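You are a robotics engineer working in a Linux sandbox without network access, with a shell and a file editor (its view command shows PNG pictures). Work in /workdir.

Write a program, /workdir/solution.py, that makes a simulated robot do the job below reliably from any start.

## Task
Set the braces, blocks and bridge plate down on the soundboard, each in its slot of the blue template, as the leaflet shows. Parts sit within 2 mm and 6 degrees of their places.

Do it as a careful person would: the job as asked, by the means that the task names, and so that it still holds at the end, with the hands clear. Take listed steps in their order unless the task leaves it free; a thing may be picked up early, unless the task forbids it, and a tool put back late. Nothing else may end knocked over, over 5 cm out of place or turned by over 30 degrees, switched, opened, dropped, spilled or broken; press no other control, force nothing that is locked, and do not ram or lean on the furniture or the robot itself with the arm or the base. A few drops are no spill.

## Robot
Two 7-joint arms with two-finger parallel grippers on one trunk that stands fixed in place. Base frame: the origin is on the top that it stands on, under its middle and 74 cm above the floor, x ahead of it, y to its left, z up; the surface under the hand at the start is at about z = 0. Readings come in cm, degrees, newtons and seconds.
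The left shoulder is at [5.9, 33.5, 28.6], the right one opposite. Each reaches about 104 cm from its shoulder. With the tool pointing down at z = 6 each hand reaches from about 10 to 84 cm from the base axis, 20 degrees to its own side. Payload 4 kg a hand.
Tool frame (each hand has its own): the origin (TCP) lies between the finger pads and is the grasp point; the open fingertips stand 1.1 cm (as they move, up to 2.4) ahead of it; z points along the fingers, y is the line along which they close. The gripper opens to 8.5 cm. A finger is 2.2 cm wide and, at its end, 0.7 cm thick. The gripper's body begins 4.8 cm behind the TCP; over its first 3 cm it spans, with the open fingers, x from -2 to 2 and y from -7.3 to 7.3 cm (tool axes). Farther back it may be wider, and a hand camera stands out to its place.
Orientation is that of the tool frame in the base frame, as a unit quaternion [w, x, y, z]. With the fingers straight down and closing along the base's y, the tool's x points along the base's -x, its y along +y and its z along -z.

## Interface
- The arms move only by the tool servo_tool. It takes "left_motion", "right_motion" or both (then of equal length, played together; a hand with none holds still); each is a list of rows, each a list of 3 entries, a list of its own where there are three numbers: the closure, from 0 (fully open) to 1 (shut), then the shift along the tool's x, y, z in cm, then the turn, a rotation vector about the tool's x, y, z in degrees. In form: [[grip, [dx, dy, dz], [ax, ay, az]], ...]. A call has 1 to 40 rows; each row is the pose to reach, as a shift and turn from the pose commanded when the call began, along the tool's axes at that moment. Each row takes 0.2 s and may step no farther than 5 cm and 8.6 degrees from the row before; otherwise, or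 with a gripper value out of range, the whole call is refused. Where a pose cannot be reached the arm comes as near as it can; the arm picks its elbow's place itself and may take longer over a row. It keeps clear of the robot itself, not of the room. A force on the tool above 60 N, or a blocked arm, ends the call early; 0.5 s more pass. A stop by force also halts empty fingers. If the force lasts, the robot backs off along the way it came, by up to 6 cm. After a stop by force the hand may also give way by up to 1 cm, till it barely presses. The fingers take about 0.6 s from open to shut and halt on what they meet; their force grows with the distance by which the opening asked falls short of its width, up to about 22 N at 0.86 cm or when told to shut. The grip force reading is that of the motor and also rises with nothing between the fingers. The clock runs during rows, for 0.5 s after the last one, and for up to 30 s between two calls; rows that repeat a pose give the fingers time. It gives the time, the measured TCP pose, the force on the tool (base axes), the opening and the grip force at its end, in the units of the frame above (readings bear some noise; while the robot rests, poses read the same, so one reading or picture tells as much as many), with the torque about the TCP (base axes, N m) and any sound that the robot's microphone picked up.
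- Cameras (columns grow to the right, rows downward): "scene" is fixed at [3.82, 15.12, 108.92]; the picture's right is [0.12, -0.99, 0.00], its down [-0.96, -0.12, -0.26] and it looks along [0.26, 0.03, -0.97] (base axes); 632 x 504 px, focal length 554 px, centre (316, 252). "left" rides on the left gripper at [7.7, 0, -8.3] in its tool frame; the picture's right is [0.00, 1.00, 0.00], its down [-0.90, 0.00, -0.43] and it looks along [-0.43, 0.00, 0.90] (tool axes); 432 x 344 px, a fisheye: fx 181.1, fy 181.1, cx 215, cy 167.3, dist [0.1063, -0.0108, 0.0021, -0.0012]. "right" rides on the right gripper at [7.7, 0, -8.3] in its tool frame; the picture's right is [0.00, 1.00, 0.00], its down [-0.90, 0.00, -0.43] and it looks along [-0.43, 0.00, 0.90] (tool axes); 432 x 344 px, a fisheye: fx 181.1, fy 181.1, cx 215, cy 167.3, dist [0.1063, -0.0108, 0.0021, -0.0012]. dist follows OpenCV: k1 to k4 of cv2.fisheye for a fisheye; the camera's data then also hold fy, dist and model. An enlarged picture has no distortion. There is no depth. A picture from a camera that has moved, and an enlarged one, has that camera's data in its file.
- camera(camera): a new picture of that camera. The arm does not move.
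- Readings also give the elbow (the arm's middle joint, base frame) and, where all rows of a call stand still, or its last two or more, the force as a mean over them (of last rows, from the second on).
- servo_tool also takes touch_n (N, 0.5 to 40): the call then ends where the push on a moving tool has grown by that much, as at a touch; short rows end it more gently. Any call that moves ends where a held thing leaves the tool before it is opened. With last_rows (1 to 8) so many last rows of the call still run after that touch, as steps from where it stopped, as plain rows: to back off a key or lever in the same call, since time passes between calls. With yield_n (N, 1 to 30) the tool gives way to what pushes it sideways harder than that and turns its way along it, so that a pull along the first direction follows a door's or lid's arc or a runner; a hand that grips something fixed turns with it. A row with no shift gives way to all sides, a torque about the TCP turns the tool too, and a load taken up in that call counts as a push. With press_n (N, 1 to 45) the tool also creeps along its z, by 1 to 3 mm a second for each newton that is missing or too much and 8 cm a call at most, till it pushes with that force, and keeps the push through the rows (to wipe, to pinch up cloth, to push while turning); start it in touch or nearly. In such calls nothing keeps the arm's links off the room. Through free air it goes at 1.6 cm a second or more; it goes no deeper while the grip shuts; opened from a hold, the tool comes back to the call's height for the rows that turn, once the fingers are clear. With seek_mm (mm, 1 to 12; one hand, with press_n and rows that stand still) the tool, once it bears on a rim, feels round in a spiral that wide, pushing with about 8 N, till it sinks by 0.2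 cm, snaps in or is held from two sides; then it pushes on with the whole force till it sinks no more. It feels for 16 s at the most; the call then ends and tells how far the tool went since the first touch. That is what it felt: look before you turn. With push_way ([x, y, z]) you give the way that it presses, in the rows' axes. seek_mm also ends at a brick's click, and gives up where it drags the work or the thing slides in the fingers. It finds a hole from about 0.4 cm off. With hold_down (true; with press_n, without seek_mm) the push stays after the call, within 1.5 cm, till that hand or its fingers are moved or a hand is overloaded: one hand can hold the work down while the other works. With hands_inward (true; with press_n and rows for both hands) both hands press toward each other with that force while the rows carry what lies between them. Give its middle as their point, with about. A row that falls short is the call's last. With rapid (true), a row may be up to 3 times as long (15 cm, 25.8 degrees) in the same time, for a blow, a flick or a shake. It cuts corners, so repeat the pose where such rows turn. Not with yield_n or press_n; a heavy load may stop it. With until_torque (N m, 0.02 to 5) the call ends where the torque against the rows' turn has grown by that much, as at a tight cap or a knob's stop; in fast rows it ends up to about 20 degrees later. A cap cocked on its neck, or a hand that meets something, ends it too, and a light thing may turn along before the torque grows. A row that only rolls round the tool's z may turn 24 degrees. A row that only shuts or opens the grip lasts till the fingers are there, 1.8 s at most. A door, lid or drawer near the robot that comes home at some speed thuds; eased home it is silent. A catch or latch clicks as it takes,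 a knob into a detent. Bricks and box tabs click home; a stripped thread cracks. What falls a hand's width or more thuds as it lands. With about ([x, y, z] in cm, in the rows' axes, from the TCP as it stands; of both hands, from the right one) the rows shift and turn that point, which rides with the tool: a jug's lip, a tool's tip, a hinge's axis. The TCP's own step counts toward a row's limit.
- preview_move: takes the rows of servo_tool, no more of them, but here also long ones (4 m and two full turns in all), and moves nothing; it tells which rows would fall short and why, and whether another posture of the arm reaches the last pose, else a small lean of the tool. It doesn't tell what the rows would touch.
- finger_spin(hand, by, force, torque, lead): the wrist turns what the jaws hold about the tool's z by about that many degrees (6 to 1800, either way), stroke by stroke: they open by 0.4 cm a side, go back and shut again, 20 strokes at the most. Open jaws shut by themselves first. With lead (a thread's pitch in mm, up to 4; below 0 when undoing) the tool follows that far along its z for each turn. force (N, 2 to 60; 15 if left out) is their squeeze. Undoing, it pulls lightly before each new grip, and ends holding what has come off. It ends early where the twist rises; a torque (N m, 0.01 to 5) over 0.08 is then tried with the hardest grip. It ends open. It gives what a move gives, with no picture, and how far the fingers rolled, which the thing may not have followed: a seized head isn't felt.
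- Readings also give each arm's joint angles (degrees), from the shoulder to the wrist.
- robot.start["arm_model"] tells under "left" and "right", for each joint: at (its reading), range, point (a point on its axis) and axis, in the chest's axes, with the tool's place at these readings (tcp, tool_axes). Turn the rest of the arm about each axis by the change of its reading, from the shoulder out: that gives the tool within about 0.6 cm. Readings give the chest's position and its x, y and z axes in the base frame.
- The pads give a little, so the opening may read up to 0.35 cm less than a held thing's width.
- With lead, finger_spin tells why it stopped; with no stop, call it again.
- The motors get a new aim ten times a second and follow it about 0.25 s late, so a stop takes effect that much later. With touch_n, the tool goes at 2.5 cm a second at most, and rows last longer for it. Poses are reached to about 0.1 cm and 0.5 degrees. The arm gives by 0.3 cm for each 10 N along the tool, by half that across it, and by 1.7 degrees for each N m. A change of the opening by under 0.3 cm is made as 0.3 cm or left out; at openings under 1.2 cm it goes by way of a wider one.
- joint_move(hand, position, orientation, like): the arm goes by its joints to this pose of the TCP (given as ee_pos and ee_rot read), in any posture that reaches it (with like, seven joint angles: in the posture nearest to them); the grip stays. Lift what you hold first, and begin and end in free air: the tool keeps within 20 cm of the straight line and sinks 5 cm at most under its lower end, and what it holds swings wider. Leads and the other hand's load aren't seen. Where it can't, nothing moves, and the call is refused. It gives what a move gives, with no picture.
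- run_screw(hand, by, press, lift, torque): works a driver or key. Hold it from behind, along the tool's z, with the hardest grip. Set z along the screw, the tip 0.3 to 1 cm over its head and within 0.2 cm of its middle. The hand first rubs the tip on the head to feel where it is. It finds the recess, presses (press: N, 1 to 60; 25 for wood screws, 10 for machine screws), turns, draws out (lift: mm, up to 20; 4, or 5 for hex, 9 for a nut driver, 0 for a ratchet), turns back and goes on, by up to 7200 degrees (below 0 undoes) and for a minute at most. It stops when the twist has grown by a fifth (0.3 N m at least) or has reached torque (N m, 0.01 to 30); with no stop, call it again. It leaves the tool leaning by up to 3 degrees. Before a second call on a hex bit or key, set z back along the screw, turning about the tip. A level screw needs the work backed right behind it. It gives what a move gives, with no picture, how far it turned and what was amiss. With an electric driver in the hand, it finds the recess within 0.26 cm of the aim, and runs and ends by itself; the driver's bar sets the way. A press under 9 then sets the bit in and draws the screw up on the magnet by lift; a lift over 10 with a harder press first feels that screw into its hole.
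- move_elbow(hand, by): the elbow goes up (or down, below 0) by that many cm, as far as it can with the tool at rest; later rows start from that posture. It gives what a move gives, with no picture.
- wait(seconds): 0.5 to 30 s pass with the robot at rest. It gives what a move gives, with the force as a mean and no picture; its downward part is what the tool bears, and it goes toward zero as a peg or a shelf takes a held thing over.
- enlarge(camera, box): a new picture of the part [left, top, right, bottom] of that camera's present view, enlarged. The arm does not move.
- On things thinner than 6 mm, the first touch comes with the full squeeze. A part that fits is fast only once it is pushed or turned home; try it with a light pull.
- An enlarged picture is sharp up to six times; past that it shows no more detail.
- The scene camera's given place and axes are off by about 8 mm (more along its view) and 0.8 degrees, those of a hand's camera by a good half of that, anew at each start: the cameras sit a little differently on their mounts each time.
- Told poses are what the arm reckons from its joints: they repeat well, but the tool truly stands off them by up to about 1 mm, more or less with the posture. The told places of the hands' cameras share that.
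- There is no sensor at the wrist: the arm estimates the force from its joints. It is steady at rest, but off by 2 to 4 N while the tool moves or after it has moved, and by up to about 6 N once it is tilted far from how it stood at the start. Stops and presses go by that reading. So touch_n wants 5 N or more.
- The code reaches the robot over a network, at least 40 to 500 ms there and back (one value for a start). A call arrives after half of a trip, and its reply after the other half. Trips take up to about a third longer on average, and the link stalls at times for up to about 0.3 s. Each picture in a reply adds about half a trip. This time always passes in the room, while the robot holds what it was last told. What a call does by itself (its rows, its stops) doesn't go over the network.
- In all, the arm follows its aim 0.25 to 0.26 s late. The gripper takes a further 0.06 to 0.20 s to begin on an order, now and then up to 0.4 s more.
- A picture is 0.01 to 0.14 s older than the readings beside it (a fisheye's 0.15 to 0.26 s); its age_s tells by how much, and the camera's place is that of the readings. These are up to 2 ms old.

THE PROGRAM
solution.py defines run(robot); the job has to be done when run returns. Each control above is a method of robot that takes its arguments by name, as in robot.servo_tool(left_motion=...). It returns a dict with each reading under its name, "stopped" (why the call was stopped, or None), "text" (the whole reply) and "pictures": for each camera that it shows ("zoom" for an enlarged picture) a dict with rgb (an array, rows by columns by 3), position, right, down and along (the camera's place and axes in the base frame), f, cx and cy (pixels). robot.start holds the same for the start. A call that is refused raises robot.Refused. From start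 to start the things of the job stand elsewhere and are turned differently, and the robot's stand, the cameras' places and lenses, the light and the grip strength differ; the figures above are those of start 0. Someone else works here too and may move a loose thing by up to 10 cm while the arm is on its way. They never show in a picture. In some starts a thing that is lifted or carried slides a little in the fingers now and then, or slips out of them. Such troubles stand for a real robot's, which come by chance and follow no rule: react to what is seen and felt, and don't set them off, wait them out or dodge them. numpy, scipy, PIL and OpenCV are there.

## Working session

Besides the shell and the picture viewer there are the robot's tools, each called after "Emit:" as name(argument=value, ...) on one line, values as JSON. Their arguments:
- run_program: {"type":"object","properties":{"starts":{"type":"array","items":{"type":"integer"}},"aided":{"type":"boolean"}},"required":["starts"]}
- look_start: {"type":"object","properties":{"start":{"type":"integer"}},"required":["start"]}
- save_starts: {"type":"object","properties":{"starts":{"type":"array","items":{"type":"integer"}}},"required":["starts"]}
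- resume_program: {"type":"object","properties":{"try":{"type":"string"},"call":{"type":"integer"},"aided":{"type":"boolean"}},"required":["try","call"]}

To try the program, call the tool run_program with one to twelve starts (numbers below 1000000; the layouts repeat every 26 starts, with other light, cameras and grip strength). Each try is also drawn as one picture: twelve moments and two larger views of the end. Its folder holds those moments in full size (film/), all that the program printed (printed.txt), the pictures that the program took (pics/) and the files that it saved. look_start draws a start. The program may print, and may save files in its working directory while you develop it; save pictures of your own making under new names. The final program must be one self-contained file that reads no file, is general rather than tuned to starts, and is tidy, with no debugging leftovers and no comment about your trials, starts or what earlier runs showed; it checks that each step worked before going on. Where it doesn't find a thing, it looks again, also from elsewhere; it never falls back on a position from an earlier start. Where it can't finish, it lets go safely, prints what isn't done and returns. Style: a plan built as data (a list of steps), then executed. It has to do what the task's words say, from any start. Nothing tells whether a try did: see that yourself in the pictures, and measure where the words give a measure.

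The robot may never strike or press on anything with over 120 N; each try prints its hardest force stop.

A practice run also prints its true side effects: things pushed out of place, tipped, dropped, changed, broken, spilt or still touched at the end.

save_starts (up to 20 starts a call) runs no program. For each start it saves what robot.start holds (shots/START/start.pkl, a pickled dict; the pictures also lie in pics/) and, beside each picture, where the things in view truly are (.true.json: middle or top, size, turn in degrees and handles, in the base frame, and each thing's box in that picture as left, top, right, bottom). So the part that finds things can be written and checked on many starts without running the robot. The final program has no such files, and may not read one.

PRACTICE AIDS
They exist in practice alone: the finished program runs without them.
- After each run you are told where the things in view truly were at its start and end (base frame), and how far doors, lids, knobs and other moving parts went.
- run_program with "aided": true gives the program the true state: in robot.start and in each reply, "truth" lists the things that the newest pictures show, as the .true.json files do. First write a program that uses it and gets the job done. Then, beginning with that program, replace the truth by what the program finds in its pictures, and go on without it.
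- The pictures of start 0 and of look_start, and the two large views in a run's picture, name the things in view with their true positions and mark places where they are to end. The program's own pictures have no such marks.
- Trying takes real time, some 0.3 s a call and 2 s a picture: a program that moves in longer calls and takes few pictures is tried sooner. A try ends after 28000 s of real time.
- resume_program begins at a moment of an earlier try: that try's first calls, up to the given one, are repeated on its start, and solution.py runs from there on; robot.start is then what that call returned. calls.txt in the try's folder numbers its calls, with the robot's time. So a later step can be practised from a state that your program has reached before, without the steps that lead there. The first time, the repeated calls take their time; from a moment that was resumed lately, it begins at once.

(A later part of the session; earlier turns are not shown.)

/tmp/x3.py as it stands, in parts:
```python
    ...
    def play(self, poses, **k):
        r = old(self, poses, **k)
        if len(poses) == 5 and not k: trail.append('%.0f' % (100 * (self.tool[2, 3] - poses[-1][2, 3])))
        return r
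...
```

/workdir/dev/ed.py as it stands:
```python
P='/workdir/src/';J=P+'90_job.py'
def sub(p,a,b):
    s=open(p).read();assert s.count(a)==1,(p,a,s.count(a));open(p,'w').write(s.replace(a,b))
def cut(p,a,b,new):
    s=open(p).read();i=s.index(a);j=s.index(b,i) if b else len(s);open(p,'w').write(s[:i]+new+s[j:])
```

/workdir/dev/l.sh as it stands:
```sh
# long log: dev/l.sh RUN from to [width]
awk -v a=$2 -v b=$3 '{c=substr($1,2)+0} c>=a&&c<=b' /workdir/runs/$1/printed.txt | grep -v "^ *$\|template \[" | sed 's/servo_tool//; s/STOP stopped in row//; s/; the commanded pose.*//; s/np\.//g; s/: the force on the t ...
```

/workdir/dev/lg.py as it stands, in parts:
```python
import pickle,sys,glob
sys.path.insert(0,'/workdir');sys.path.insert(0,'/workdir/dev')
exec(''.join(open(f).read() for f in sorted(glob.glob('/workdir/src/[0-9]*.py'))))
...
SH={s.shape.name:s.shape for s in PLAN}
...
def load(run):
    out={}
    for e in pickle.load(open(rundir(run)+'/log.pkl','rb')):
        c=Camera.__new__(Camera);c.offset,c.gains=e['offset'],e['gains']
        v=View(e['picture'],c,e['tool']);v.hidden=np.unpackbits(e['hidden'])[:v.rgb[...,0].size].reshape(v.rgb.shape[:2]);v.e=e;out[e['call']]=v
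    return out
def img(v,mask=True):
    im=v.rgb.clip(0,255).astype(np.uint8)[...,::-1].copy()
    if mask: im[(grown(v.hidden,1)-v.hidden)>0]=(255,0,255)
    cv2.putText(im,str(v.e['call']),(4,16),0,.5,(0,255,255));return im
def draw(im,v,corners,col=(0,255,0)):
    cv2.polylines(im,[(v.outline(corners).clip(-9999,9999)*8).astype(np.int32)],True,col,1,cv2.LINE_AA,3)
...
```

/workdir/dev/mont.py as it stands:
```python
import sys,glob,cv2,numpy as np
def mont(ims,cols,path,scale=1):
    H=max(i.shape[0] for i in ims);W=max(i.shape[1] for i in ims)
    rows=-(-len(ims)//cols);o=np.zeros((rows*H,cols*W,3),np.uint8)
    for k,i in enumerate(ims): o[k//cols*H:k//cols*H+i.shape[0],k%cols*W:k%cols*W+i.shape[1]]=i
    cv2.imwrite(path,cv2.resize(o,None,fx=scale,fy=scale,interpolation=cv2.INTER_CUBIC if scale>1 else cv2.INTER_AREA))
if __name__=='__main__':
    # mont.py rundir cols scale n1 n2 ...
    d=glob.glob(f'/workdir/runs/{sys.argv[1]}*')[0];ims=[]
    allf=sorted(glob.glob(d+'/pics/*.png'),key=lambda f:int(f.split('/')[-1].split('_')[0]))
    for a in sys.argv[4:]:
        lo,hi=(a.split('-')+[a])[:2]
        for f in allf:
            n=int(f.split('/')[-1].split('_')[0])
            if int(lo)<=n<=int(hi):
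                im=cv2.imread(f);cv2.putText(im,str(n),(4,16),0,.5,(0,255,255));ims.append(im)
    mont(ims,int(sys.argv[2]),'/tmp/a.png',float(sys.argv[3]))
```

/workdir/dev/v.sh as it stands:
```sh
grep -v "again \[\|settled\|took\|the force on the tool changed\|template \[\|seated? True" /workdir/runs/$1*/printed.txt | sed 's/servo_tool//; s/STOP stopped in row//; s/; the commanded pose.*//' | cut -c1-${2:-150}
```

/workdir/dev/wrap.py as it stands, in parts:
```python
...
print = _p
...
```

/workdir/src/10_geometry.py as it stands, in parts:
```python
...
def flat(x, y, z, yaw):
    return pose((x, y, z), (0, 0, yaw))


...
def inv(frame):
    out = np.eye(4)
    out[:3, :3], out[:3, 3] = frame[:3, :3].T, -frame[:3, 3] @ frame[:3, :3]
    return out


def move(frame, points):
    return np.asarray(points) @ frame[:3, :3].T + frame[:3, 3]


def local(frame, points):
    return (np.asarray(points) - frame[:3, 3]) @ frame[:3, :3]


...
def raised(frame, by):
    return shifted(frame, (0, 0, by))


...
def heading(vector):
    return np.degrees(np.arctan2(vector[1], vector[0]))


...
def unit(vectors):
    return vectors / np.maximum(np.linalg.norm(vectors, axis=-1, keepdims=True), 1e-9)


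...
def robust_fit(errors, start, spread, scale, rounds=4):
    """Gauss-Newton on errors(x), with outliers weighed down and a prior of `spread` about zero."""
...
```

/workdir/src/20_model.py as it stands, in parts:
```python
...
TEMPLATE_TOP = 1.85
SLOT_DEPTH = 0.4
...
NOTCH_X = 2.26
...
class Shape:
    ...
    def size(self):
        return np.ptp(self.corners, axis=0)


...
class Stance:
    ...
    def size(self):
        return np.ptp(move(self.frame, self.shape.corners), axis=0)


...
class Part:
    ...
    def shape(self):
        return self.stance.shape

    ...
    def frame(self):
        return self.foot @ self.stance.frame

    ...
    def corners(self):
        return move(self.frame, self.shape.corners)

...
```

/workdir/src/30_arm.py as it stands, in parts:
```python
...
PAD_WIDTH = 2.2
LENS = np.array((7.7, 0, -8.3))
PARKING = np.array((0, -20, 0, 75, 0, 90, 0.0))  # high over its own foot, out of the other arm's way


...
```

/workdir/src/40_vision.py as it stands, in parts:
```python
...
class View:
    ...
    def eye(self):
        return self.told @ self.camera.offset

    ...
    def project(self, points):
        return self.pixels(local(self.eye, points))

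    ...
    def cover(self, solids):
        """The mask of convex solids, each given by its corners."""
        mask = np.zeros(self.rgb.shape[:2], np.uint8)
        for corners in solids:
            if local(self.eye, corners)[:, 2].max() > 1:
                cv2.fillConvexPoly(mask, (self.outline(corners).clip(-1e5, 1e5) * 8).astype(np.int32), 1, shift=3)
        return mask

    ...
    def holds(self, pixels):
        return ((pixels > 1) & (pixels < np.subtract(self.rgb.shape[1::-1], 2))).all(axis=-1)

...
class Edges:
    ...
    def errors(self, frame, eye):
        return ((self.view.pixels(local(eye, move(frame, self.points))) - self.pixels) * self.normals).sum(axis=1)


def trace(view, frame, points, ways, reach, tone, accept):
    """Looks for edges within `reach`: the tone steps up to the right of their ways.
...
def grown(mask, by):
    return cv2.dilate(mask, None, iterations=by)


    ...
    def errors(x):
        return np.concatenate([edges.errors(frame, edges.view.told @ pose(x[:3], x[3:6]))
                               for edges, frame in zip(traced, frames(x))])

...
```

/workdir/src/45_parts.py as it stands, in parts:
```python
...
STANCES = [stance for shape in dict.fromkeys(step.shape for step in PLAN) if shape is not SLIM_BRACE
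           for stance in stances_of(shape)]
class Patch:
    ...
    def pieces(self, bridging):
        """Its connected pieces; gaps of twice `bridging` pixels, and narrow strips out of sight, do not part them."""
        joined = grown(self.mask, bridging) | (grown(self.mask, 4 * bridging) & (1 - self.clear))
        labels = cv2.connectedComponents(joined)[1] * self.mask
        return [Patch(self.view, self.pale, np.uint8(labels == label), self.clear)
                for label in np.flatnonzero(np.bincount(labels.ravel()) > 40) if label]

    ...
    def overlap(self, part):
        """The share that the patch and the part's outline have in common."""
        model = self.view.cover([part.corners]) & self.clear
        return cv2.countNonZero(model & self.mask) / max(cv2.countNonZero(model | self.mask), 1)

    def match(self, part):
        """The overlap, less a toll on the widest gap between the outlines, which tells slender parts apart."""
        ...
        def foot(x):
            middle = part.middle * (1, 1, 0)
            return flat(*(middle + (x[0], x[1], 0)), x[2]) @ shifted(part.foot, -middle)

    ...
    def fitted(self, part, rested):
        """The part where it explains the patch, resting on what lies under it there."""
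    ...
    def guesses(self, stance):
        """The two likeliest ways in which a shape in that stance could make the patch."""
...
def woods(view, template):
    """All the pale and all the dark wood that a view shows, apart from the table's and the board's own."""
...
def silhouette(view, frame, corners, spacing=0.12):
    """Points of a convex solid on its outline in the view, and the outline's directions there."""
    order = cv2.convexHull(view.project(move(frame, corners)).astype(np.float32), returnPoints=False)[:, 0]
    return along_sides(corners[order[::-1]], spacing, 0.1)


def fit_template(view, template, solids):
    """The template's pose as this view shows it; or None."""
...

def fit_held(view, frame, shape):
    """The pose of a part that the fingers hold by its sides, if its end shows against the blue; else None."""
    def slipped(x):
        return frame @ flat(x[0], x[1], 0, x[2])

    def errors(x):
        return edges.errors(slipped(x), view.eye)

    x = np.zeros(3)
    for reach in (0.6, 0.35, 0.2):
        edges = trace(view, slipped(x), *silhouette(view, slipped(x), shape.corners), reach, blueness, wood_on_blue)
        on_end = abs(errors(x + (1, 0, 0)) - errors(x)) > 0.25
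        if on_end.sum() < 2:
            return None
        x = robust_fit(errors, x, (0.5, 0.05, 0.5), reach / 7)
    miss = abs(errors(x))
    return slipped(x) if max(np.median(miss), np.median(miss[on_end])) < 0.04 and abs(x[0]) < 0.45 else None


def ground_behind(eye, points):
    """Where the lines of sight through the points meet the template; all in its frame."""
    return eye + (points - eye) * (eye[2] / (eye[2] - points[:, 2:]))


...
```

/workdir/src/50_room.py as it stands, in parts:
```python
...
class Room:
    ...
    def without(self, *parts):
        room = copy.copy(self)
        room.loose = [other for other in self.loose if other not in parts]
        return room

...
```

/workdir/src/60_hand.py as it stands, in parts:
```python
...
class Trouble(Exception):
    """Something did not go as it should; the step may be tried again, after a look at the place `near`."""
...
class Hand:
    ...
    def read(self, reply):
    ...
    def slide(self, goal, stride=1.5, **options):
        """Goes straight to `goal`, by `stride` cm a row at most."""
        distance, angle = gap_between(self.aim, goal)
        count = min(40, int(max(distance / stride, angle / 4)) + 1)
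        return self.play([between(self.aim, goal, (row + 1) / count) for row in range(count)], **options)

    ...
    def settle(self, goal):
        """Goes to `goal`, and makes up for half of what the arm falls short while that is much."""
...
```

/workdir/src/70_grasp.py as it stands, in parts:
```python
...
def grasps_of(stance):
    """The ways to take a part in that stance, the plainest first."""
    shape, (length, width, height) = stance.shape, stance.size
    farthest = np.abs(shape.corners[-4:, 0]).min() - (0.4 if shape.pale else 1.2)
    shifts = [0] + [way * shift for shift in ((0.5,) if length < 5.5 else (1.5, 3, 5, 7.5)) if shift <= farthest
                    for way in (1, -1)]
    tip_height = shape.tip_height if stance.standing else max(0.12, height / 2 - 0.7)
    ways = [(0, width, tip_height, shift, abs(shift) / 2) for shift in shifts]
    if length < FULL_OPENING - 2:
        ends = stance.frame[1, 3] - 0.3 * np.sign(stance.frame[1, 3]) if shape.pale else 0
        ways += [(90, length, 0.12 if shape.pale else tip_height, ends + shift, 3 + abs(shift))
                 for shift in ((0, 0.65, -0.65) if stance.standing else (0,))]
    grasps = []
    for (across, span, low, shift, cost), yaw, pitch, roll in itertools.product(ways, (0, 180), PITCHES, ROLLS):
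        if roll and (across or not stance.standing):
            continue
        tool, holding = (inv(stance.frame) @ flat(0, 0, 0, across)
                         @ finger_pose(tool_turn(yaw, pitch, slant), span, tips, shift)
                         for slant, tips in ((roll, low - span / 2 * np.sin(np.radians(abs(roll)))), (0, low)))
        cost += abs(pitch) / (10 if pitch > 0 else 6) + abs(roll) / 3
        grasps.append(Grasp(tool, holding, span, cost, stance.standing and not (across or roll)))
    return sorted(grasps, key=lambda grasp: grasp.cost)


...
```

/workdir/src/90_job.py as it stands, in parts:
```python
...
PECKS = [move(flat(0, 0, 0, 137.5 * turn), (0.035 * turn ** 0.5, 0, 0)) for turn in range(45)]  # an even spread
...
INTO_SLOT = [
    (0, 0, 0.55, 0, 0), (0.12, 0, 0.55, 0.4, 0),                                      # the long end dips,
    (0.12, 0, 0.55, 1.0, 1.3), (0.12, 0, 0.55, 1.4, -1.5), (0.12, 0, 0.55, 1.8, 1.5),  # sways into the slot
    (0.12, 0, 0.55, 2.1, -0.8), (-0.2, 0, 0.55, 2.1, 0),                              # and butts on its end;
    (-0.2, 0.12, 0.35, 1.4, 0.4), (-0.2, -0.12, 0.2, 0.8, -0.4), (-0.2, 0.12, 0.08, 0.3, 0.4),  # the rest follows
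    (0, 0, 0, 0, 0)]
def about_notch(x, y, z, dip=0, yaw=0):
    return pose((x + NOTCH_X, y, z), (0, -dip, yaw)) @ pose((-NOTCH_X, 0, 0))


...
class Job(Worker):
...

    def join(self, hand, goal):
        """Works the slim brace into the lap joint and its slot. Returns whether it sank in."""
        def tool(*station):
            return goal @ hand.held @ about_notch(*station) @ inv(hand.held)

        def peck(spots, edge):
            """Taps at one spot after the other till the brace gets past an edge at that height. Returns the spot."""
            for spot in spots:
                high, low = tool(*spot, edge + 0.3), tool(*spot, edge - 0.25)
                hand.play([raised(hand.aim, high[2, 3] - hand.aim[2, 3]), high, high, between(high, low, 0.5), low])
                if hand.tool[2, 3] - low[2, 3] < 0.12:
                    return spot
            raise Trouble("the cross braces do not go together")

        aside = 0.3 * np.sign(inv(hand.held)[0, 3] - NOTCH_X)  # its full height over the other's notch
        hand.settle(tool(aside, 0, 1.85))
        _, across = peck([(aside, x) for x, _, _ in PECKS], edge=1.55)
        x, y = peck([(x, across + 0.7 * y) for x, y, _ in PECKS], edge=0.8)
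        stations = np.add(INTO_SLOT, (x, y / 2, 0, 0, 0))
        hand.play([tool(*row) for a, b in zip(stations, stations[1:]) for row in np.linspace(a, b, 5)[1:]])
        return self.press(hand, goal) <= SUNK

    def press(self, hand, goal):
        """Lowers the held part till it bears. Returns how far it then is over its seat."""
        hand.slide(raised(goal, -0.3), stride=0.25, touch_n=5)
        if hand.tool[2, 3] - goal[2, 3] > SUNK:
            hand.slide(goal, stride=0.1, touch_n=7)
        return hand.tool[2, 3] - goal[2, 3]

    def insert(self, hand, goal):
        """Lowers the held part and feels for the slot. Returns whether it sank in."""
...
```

```bash
cd /workdir; for s in 7 9 15 3; do grep -h "\] D \|Trouble\|seek" runs/024_start$s/printed.txt | sed 's/servo_tool.*seek.*STOP/SEEK/; s/mm.*//; s/\[\[1.5, 3.0\], \[1.5, 3.0\]\]/ok/' | cut -d' ' -f3- | cut -c1-130 | head -42; echo; done
```

```text
D [ 0.  0. -0.] False 2.0 ok 4 37 -3
D [-0.8  0.5 -0.3] True 0.7 ok 2 -1
D [-0.1 -0.6 -0.3] True 0.2 ok -5 3
D [-0.8  1.  -0.2] False 2.1 ok 19 -3 6
D [-0.8  0.2 -0.3] True 0.1 ok -4 18 16 16 16 18 -5
D [-0.2  0.5  0. ] True -0.1 ok 3 1
D [-0.6  0.1 -0.1] True 0.6 ok -2 5
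D [-0.7 -0.9 -0.2] True 0.1 ok 18 18 -10 17 16 16 -6
D [0.8 1.  0.2] None 8.9 [[1.4, 2.9], [1.9, 3.9]] 17 17 16 16 -0 34 34 34 34 14 33 35 34 33 33 34 34 15 36 35 34 35 15 33 35 33 32

    SEEK None
D [-0.  0. -0.] True -0.2 ok 2 1
D [-0.4 -0.2  0.3] True -0.0 ok -3 13 1
D [-0.1 -0.9  0.2] True -0.3 ok -8 -3
D [ 0.9  0.7 -0. ] True 0.6 ok 25 1 23 24 24 25 24 24 24 24 22 -1
D [-0.8  0.2  0.1] True 0.4 ok -2 -2
D [0.9 0.7 0.2] True 0.4 ok -0 20 20 20 20 19 21 20 -4
D [-0.6  0.3  0.2] True 0.4 ok -4 3
D [0.2 0.9 0.2] True -0.3 ok 18 18 17 -0 14 14 15 15 15 14 14 15 16 15 16 15 -3
D [ 0.9 -0.8  0. ] True -0.2 ok -2 19 15 16 15 17 17 3
D [ 0.1 -0.9 -0.1] True 0.4 ok -1 2
D [ 0.9 -0.9 -0.1] True 0.4 ok -2 23 23 24 32 -3
D [ 0.6 -0.4 -0. ] True 0.3 ok -2 22 1

Trouble: the wide cross brace cannot be lined up with its slot.
D [-0.  0. -0.] True -0.1 ok 3 1
D [0.2 0.3 0.4] True 0.4 ok -5 -2
D [0.9 0.6 0.2] True 0.1 ok 2 5
D [0.  0.1 0.3] True 1.1 ok 1 -1
D [-0.2 -0.6  0.1] True 0.1 ok -0 15 14 6
D [-0.9  0.9 -0. ] False 3.3 [[1.5, 3.0], [1.5, 3.7]] 15 15 15 15 1 13 13 11

    SEEK None
Trouble: the slim cross brace slipped out of the fingers.
```

```bash
cd /workdir; sh dev/l.sh 024_start15 10 75 120 | grep -v again; python3 dev/lg.py 024_start15 4 0.75 30-60
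```

```text
[16 15s] calibrated left True [0.15 0.36 1.14] [ 0.07  0.   -0.08] [35.78 -1.14  1.85] -89.8 2
[20 17s]    examined [11.35 21.58] 6 [10.4, 3.4, 23.8, 3.8, 4.6]
[23 19s]    examined [32.67 16.78] 7 [10.4, 3.4, 23.8, 4.6]
[26 21s]    examined [28.74 32.98] 10 [3.4, 23.8, 4.6]
[29 22s]    examined [26.69 25.83] 10 [3.4, 23.8, 4.6]
[32 24s]    examined [37.13 33.2 ] 12 [23.8, 4.6]
[35 25s]    examined [41.45 15.58] 12 [23.8, 4.6]
[39 27s]    examined [21.47 46.47] 13 [23.8]
[42 29s]    examined [35.02 47.42] 13 [23.8]
[45 30s]    examined [40.86 48.85] 13 [23.8]
[49 33s]    examined [23.71  2.  ] 13 [23.8]
[52 34s]    examined [25.3   9.07] 13 [23.8]
[56 36s]    examined [26.63 43.83] 13 [23.8]
[59 38s]    examined [44.69 25.89] 13 [23.8]
[62 39s]    examined [48.22 10.24] 13 [23.8]
[65 41s]    examined [ 8.69 25.78] 13 [23.8]
[69 43s]    examined [47.07  0.98] 13 [23.8]
[73 45s]    examined [44.63 43.89] 14 []
[73 45s] STEP 7 wide cross brace 14
```

View /tmp/a.png

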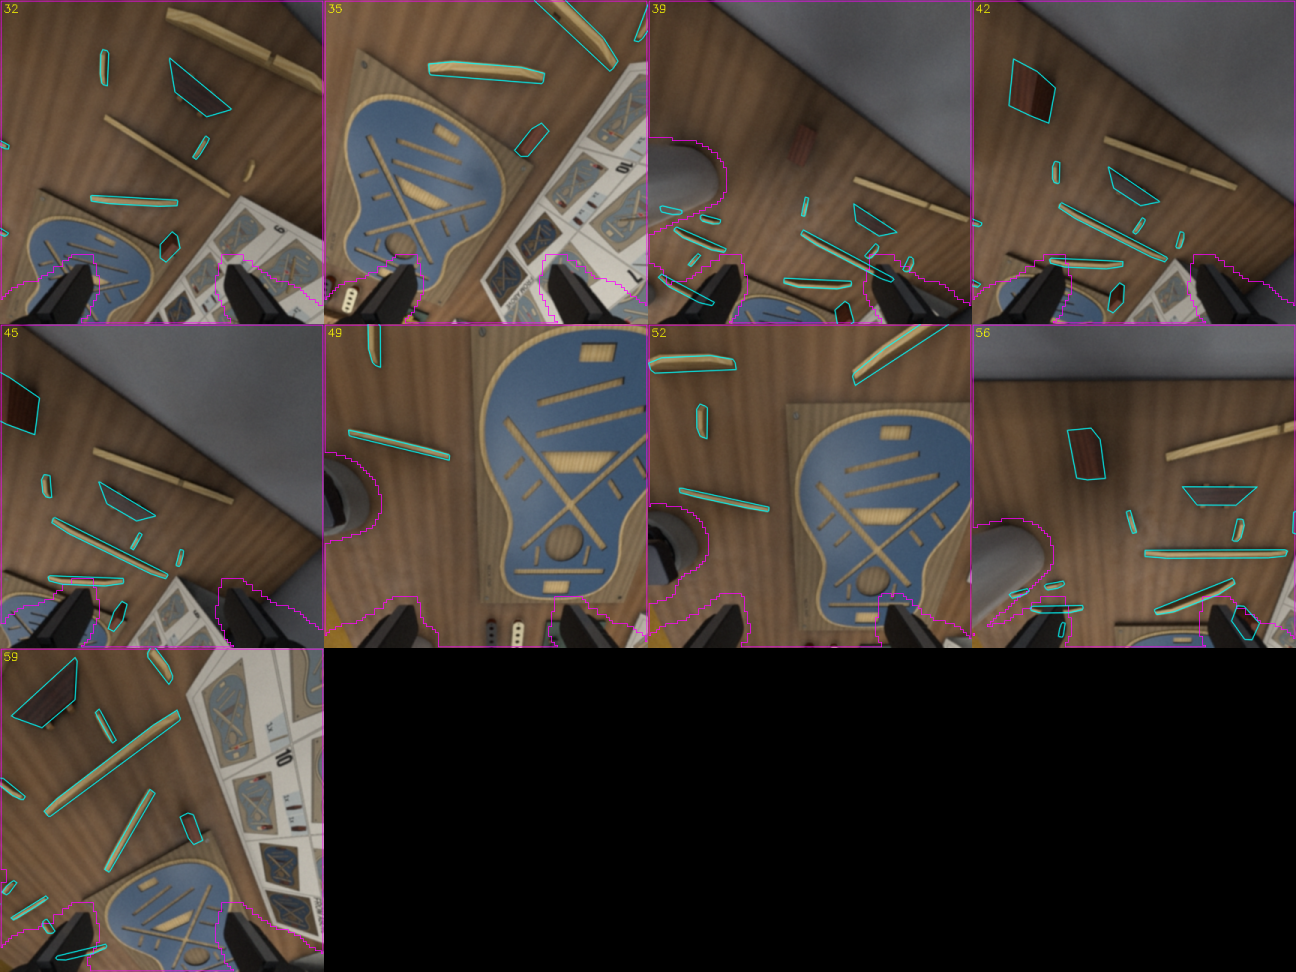

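```bash
cd /workdir; sh dev/l.sh 024_start15 74 130 120 | grep -v again | head -14; cat > /tmp/t_v.py <<'E'
import sys;sys.path.insert(0,'/workdir/dev')
from lg import *
V=load('024_start15');ims=[]
for k in (42,45):
    v=V[k];e=v.e
    pale,dark=woods(v,e['template'])
    known=grown(v.cover([move(f,SH[n].corners) for n,f,*_ in e['loose']]),2)
    im=img(v);im[pale.mask>0]=(0,255,0);ims.append(im)
    for b in (3,1):
      for p in pale.without(known).pieces(b):
        if len(p.pixels)<200: continue
        rested=lambda part: replace(part,foot=flat(*part.foot[:2,3],0,heading(part.foot[:2,0])))
        parts=[p.fitted(g,rested) for st in STANCES if st.shape.pale for g in p.guesses(st)]
        print(k,b,len(p.pixels),[(q.shape.name[:6],q.stance.standing,round(p.overlap(q),2),round(p.match(q),2)) for q in parts])
        for q in parts[:1]: draw(im,v,q.corners,(0,0,255))
for k,v in V.items():
    if v.e['load'] and k<125:
        im=img(v);draw(im,v,move(v.tool@v.e['held'],SH[v.e['load']].corners));ims.append(im)
        f=v.tool@v.e['held'];print(k,move(f,(0,0,.75)),[(t['centre'],t['tilt']) for t in v.e['truth'] if 'wide' in t['name']])
mont(ims,3,'/tmp/a.png',1)
E
timeout 100 python3 /tmp/t_v.py
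```

```text
[76 47s] notch ['slim cross brace [39.64 33.29  0.  ] 0.1']
[79 48s] notch ['slim cross brace [39.73 33.12  0.  ] 0.8', 'wide cross brace [42.17 49.3   0.  ] 11.4']
[82 53s] take wide cross brace [42.17 49.3   0.  ] 11.4 left cost 4.8 lean [ 0. 12.] x -1.5 open 2.3
[95 59s]    took w=0.91
[95 59s] set down wide cross brace [35. 30.  0.] 0.0
[98 61s]      {'touch_n': 5}  10 (left hand)
[102 63s] take wide cross brace [35. 30.  0.] 0.0 left cost 0.0 lean [0. 0.] x -0.0 open 2.3
[116 69s]    took w=0.88
[120 71s]    held None
[125 74s]    held None
[130 76s]    held None
[130 76s] Trouble: the wide cross brace cannot be lined up with its slot.
42 3 2384 [('wide c', True, 0.74, np.float64(0.31)), ('wide c', True, 0.74, np.float64(0.31)), ('wide c', False, 0.8, np.float64(0.51)), ('wide c', False, 0.82, np.float64(0.58))]
42 3 235 [('long t', True, 0.15, np.float64(-2.21)), ('long t', True, 0.15, np.float64(-2.21)), ('long t', False, 0.17, np.float64(-1.86)), ('long t', False, 0.19, np.float64(-1.85)), ('short ', True, 0.19, np.float64(-1.43)), ('short ', True, 0.19, np.float64(-1.43)), ('short ', False, 0.19, np.float64(-1.33)), ('short ', False, 0.25, np.float64(-1.27))]
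42 1 2384 [('wide c', True, 0.74, np.float64(0.31)), ('wide c', True, 0.74, np.float64(0.31)), ('wide c', False, 0.8, np.float64(0.51)), ('wide c', False, 0.82, np.float64(0.58))]
45 3 2541 [('wide c', True, 0.75, np.float64(0.25)), ('wide c', True, 0.75, np.float64(0.25)), ('wide c', False, 0.83, np.float64(0.61)), ('wide c', False, 0.81, np.float64(0.46))]
45 3 308 [('wide c', True, 0.1, np.float64(-2.02)), ('wide c', True, 0.1, np.float64(-2.02)), ('wide c', False, 0.12, np.float64(-1.57)), ('wide c', False, 0.1, np.float64(-2.27))]
45 3 266 [('short ', True, 0.26, np.float64(-1.46)), ('short ', True, 0.26, np.float64(-1.46)), ('short ', False, 0.28, np.float64(-1.39)), ('short ', False, 0.29, np.float64(-1.55))]
45 1 2539 [('wide c', True, 0.75, np.float64(0.64)), ('wide c', True, 0.75, np.float64(0.64)), ('wide c', False, 0.81, np.float64(0.47)), ('wide c', False, 0.83, np.float64(0.56))]
45 1 224 [('short ', True, 0.37, np.float64(-0.97)), ('short ', True, 0.37, np.float64(-0.97)), ('short ', False, 0.38, np.float64(-0.91)), ('short ', False, 0.35, np.float64(-1.14))]
120 [37.39 -0.63  4.57] [([37.4, -0.6, 4.6], 0)]
```

View /tmp/a.png

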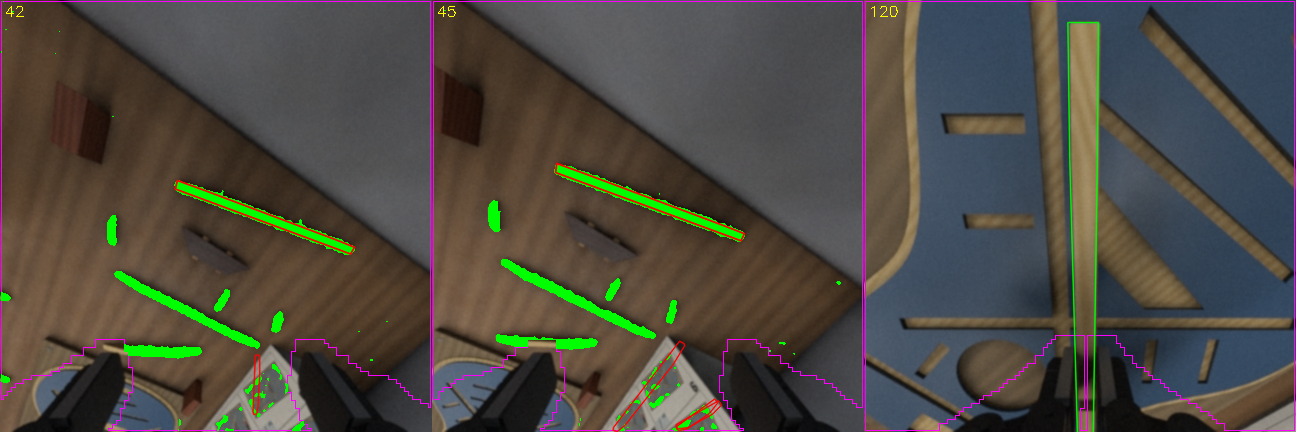

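```bash
cd /workdir; cat > /tmp/t_v.py <<'E'
import sys;sys.path.insert(0,'/workdir/dev')
from lg import *
V=load('024_start15')
for k in (120,125,130):
    v=V[k];e=v.e;frame=v.tool@e['held'];shape=SH[e['load']]
    sl=lambda x: frame@flat(x[0],x[1],0,x[2])
    x=np.zeros(3)
    for reach in (0.6,0.35,0.2):
        edges=trace(v,sl(x),*silhouette(v,sl(x),shape.corners),reach,blueness,wood_on_blue)
        er=lambda x: edges.errors(sl(x),v.eye)
        on=abs(er(x+(1,0,0))-er(x))>.25
        x=robust_fit(er,x,(.5,.05,.5),reach/7)
        print(k,reach,len(on),on.sum(),x,np.median(abs(er(x))),er(x)[on],v.project(move(frame,shape.corners[:4]))[:,1])
E
timeout 100 python3 /tmp/t_v.py
```

```text
120 0.6 64 7 [-0.01  0.06 -0.09] 0.007114569180812151 [-0.   -0.   -0.01 -0.01  0.    0.01  0.02] [ 36.27 483.03 483.02  36.38]
120 0.35 81 7 [-0.01  0.07  0.08] 0.008543248890532837 [ 0.    0.   -0.   -0.01 -0.    0.    0.01] [ 36.27 483.03 483.02  36.38]
120 0.2 152 7 [-0.01  0.06  0.14] 0.017714578214968565 [ 0.    0.   -0.   -0.   -0.    0.    0.01] [ 36.27 483.03 483.02  36.38]
125 0.6 80 7 [-0.01  0.02  0.1 ] 0.012068266466480987 [-0.   -0.   -0.01 -0.01  0.    0.01  0.01] [ 36.34 483.07 483.06  36.46]
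125 0.35 102 7 [-0.01  0.02 -0.02] 0.008454559136865014 [-0.   -0.   -0.   -0.01 -0.    0.01  0.02] [ 36.34 483.07 483.06  36.46]
125 0.2 165 7 [-0.01  0.04  0.01] 0.021319953285699557 [-0.   -0.   -0.   -0.   -0.    0.01  0.01] [ 36.34 483.07 483.06  36.46]
130 0.6 79 7 [-0.01  0.06  0.02] 0.006405665283048686 [-0.   -0.   -0.01 -0.01  0.    0.01  0.01] [ 36.26 483.03 483.02  36.39]
130 0.35 80 7 [-0.01  0.07  0.08] 0.00870973340766728 [ 0.   -0.   -0.   -0.01 -0.    0.    0.01] [ 36.26 483.03 483.02  36.39]
130 0.2 162 7 [-0.01  0.06  0.13] 0.016261860370693666 [ 0.    0.    0.   -0.   -0.    0.    0.01] [ 36.26 483.03 483.02  36.39]
```

```bash
cd /workdir; grep "^\[12[05] \|^\[130 " runs/024_start15/printed.txt | cut -c1-120; cat > /tmp/t_v.py <<'E'
import sys;sys.path.insert(0,'/workdir/dev')
from lg import *
V=load('024_start15')
for k in (120,):
    v=V[k];e=v.e;frame=v.tool@e['held'];shape=SH[e['load']]
    T=fit_template(v,e['template'],[move(frame,shape.corners)]+[move(f,SH[n].corners) for n,f,*_ in e['loose']])
    frame=raised(frame,T[2,3]-TEMPLATE_TOP)
    print(fit_held(v,frame,shape) is None)
    sl=lambda x: frame@flat(x[0],x[1],0,x[2])
    x=np.zeros(3)
    for reach in (0.6,0.35,0.2):
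        edges=trace(v,sl(x),*silhouette(v,sl(x),shape.corners),reach,blueness,wood_on_blue)
        er=lambda x: edges.errors(sl(x),v.eye)
        on=abs(er(x+(1,0,0))-er(x))>.25
        x=robust_fit(er,x,(.5,.05,.5),reach/7)
        print(k,reach,len(on),on.sum(),x,np.median(abs(er(x))),er(x)[on])
E
timeout 100 python3 /tmp/t_v.py
```

```text
[120 71s]    template [-0.   0.2  0.5] mm [ 0.    0.   -0.03] deg
[120 71s]    held None
[125 74s]    template [-0.2  0.   0.5] mm [ 0.    0.   -0.04] deg
[125 74s]    held None
[130 76s]    template [-0.2  0.4  0.7] mm [ 0.    0.   -0.01] deg
[130 76s]    held None
[130 76s] Trouble: the wide cross brace cannot be lined up with its slot.
True
120 0.6 55 0 [ 0.02  0.06 -0.1 ] 0.007283235942092535 []
120 0.35 76 7 [0.02 0.07 0.04] 0.007933672055344015 [ 0.   -0.   -0.   -0.01 -0.    0.    0.01]
120 0.2 151 7 [0.02 0.07 0.14] 0.015569650843839206 [ 0.    0.   -0.   -0.   -0.    0.    0.01]
```

```bash
cd /workdir; python3 - <<'E'
exec(open('/workdir/dev/ed.py').read())
cut(P+'45_parts.py','def fit_held(','def ground_behind','''def fit_held(view, frame, shape):
    """The pose of a part that the fingers hold by its sides, as it shows against the blue; or None."""
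    def slipped(x):
        return frame @ flat(x[0], x[1], 0, x[2])

    def errors(x):
        return edges.errors(slipped(x), view.eye)

    x = np.zeros(3)
    for reach in (0.6, 0.35, 0.2):
        edges = trace(view, slipped(x), *silhouette(view, slipped(x), shape.corners), reach, blueness, wood_on_blue)
        if len(edges.points) < 4:
            return None
        x = robust_fit(errors, x, (0.5, 0.05, 0.5), reach / 7)
    beyond_end = np.sign(local(frame, view.eye[:3, 3])[0]) * (shape.size[0] / 2 + 0.4)
    end_in_view = view.holds(view.project(move(frame, (beyond_end, 0, 0.5))))
    fitting, on_end = abs(errors(x)) < 0.04, abs(errors(x + (1, 0, 0)) - errors(x)) > 0.25
    found = fitting.mean() > 0.5 and abs(x[0]) < 0.45 and (not end_in_view or (fitting & on_end).sum() > 1)
    return slipped(x) if found else None


''')
sub(P+'30_arm.py','''LENS = np.array((7.7, 0, -8.3))
''','''LENS = np.array((7.7, 0, -8.3))
LENS_AXIS = np.array((-0.43, 0, 0.9))
''')
sub(P+'70_grasp.py','''        cost += abs(pitch) / (10 if pitch > 0 else 6) + abs(roll) / 3
''','''        end = local(holding, (np.sign(move(holding, LENS)[0]) * length / 2, 0, 0.5))
        end_unseen = not across and unit(end - LENS) @ LENS_AXIS < np.cos(np.radians(48))
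        cost += abs(pitch) / (10 if pitch > 0 else 6) + abs(roll) / 3 + 2 * end_unseen
''')
cut(J,'    def join(','    def press(','''    def join(self, hand, goal):
        """Works the slim brace into the lap joint and its slot. Returns whether it may be let go."""
        def tool(*station):
            return goal @ hand.held @ about_notch(*station) @ inv(hand.held)

        def passes(spot, edge):
            low = tool(*spot, edge - 0.3)
            hand.slide(low, stride=0.3)
            return hand.tool[2, 3] - low[2, 3] < 0.14

        def peck(spots, edges):
            """Taps at one spot after the other till the brace gets past the edges at those heights."""
            for spot in spots:
                high = tool(*spot, 1.9)
                hand.play([raised(hand.aim, high[2, 3] - hand.aim[2, 3])] * 2 + [high])
                if all(passes(spot, edge) for edge in edges):
                    return spot
            raise Trouble("the cross braces do not go together")

        aside = 0.3 * np.sign(inv(hand.held)[0, 3] - NOTCH_X)  # so that only the other's notch lets it pass
        hand.settle(tool(aside, 0, 1.9))
        _, across = peck([(aside, x) for x, _, _ in PECKS], edges=[1.55])
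        x, y = peck([(x, across + 0.6 * y) for x, y, _ in PECKS], edges=[1.55, 0.8])
        stations = np.add(INTO_SLOT, (x, y / 2, 0, 0, 0))
        hand.play([tool(*row) for a, b in zip(stations, stations[1:]) for row in np.linspace(a, b, 5)[1:]])
        return self.press(hand, goal) < SLOT_DEPTH

''')
E
cat dev/t_rec.py | head -50; cat dev/t_note.py | head -40
```

```text
exec(open('/workdir/dev/lg.py').read().split("if __name__")[0])
def misfit(self,part):
    model=self.view.cover([part.corners])&self.clear
    far=max(cv2.distanceTransform(1-a,cv2.DIST_L2,3)[b>0].max(initial=0) for a,b in((model,self.mask),(self.mask,model)))
    return far,local(self.view.eye,part.middle)[2]/self.view.picture['f']
rows=[]
for run in sys.argv[1:]:
    V=load(run);first,snaps=pickle.load(open(rundir(run)+'/snaps.pkl','rb'))
    class R:pass
    r=R();r.start=first;job=Job(r);room=job.room;T=room.template=list(snaps.values())[0]['template'];room.walls=Walls([h.overview for h in job.hands],room.template)
    last={e.e['hand']:e.camera.offset for e in V.values()}
    for c,v in V.items():
        if c>700 or v.e['load']:continue
        v.camera.offset=last[v.e['hand']]
        hidden = cv2.copyMakeBorder(v.hidden[1:-1, 1:-1], 1, 1, 1, 1, cv2.BORDER_CONSTANT, value=1)
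        ignored = grown(v.cover([move(T @ foot, cuboid(*size)) for foot, size in BOARD]+[move(T@PLAN[j].seat,PLAN[j].shape.corners) for j in v.e['seated']]), 2)
        clear = 1 - (hidden | ignored)
        for p in patches(v,hidden,clear):
            spot=v.on_plane(p.pixels.mean(axis=0)[None],1)[0]
            if not v.sees_well(spot) or room.walls.gaps(np.r_[spot,0][None])[0]<-1: continue
            hyp=[p.recognised([st]) for st in STANCES] if p.whole else []
            hyp=sorted([(p.match(h),*misfit(p,h),h.shape.name,h.middle) for h in hyp if h],key=lambda x:-x[0])
            tr=[t for t in v.e['truth'] or [] if np.linalg.norm(np.array(t['centre'][:2])-(hyp[0][4] if hyp else spot)[:2])<2.2]
            way=v.eye[:3,3]-spot
            rows.append(dict(run=run,call=c,spot=spot,whole=p.whole,pale=p.pale,n=len(p.pixels),hyp=hyp,truth=[t['name'] for t in tr],dist=np.linalg.norm(way),elev=np.degrees(np.arcsin(unit(way)[2])),px=local(v.eye,spot)[2]/v.picture['f'],wall=room.walls.gaps(np.r_[spot,0][None])[0]))
pickle.dump(rows,open('/tmp/rec_%s.pkl'%sys.argv[1],'wb'))
exec(open('/workdir/dev/lg.py').read().split("if __name__")[0])
import time
TR=pickle.load(open('/workdir/dev/truth.pkl','rb'))
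run=sys.argv[1];V=load(run);s=int(rundir(run).split('start')[-1])%26
first,snaps=pickle.load(open(rundir(run)+'/snaps.pkl','rb'))
class R:pass
r=R();r.start=first;job=Job(r);room=job.room;room.template=list(snaps.values())[0]['template'];room.walls=Walls([h.overview for h in job.hands],room.template)
last={e.e['hand']:e.camera.offset for e in V.values()}
def label(p,truth):
    t=min(truth,key=lambda t:np.linalg.norm(np.array(t['centre'][:2])-p.middle[:2]));return '%s%s %s z%.1f | %s %.2f'%(p.shape.name,'' if p.stance.standing else ' FALLEN',p.middle[:2],p.foot[2,3],'ok' if t['name'].replace('slim','wide')==p.shape.name else 'WRONG '+t['name'],np.linalg.norm(np.array(t['centre'][:2])-p.middle[:2]))
for c,v in V.items():
    if c>int(sys.argv[2]):break
    v.camera.offset=last[v.e['hand']];v.hidden[[0,-1]]=v.hidden[:,[0,-1]]=1
    room.seated={PLAN[k]:Part(standing(PLAN[k].shape),room.template@PLAN[k].seat) for k in v.e['seated']}
    if v.e['load']: continue
    old=list(room.loose);job.hints=[];t=time.time();d=job.note(v);truth=(v.e['truth'] or [])+TR[s]
    out=['+'+label(p,truth) for p in room.loose if p not in old]+['-'+label(p,truth) for p in old if p not in room.loose]+['?'+label(p,truth) for p in d]
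    if out or len(sys.argv)>3: print(c,v.eye[:3,3].round(),len(room.loose),'%.1fs'%(time.time()-t),'; '.join(out),'hints',[h[:2].round().tolist() for h in job.hints])
```

```bash
cd /workdir; ls; ls dev; wc -l src/*; cat dev/devbuild.sh dev/build.sh
```

```text
dev
pics
runs
shots
solution.py
src
start0
__pycache__
ba.py
boards.pkl
build.sh
devbuild.sh
ed.py
ins.py
kin.py
l.sh
lg.py
logs.py
mont.py
offline.py
outline.py
outline2.py
ov.py
rect.py
s.sh
side.py
survey_run.py
t_note.py
t_patch.py
t_plan.py
t_rec.py
t_seat.py
t_seat2.py
t_seat3.py
top.py
truth.pkl
v.sh
wrap.py
  121 src/10_geometry.py
  188 src/20_model.py
  144 src/30_arm.py
  232 src/40_vision.py
  210 src/45_parts.py
  171 src/50_room.py
  142 src/60_hand.py
  194 src/70_grasp.py
  227 src/80_worker.py
  360 src/90_job.py
 1989 total
cd /workdir; cat src/[0-9]*.py dev/wrap.py $@ > solution.py; python3 -c "import solution"
cd /workdir; cat src/[0-9]*.py > solution.py
```

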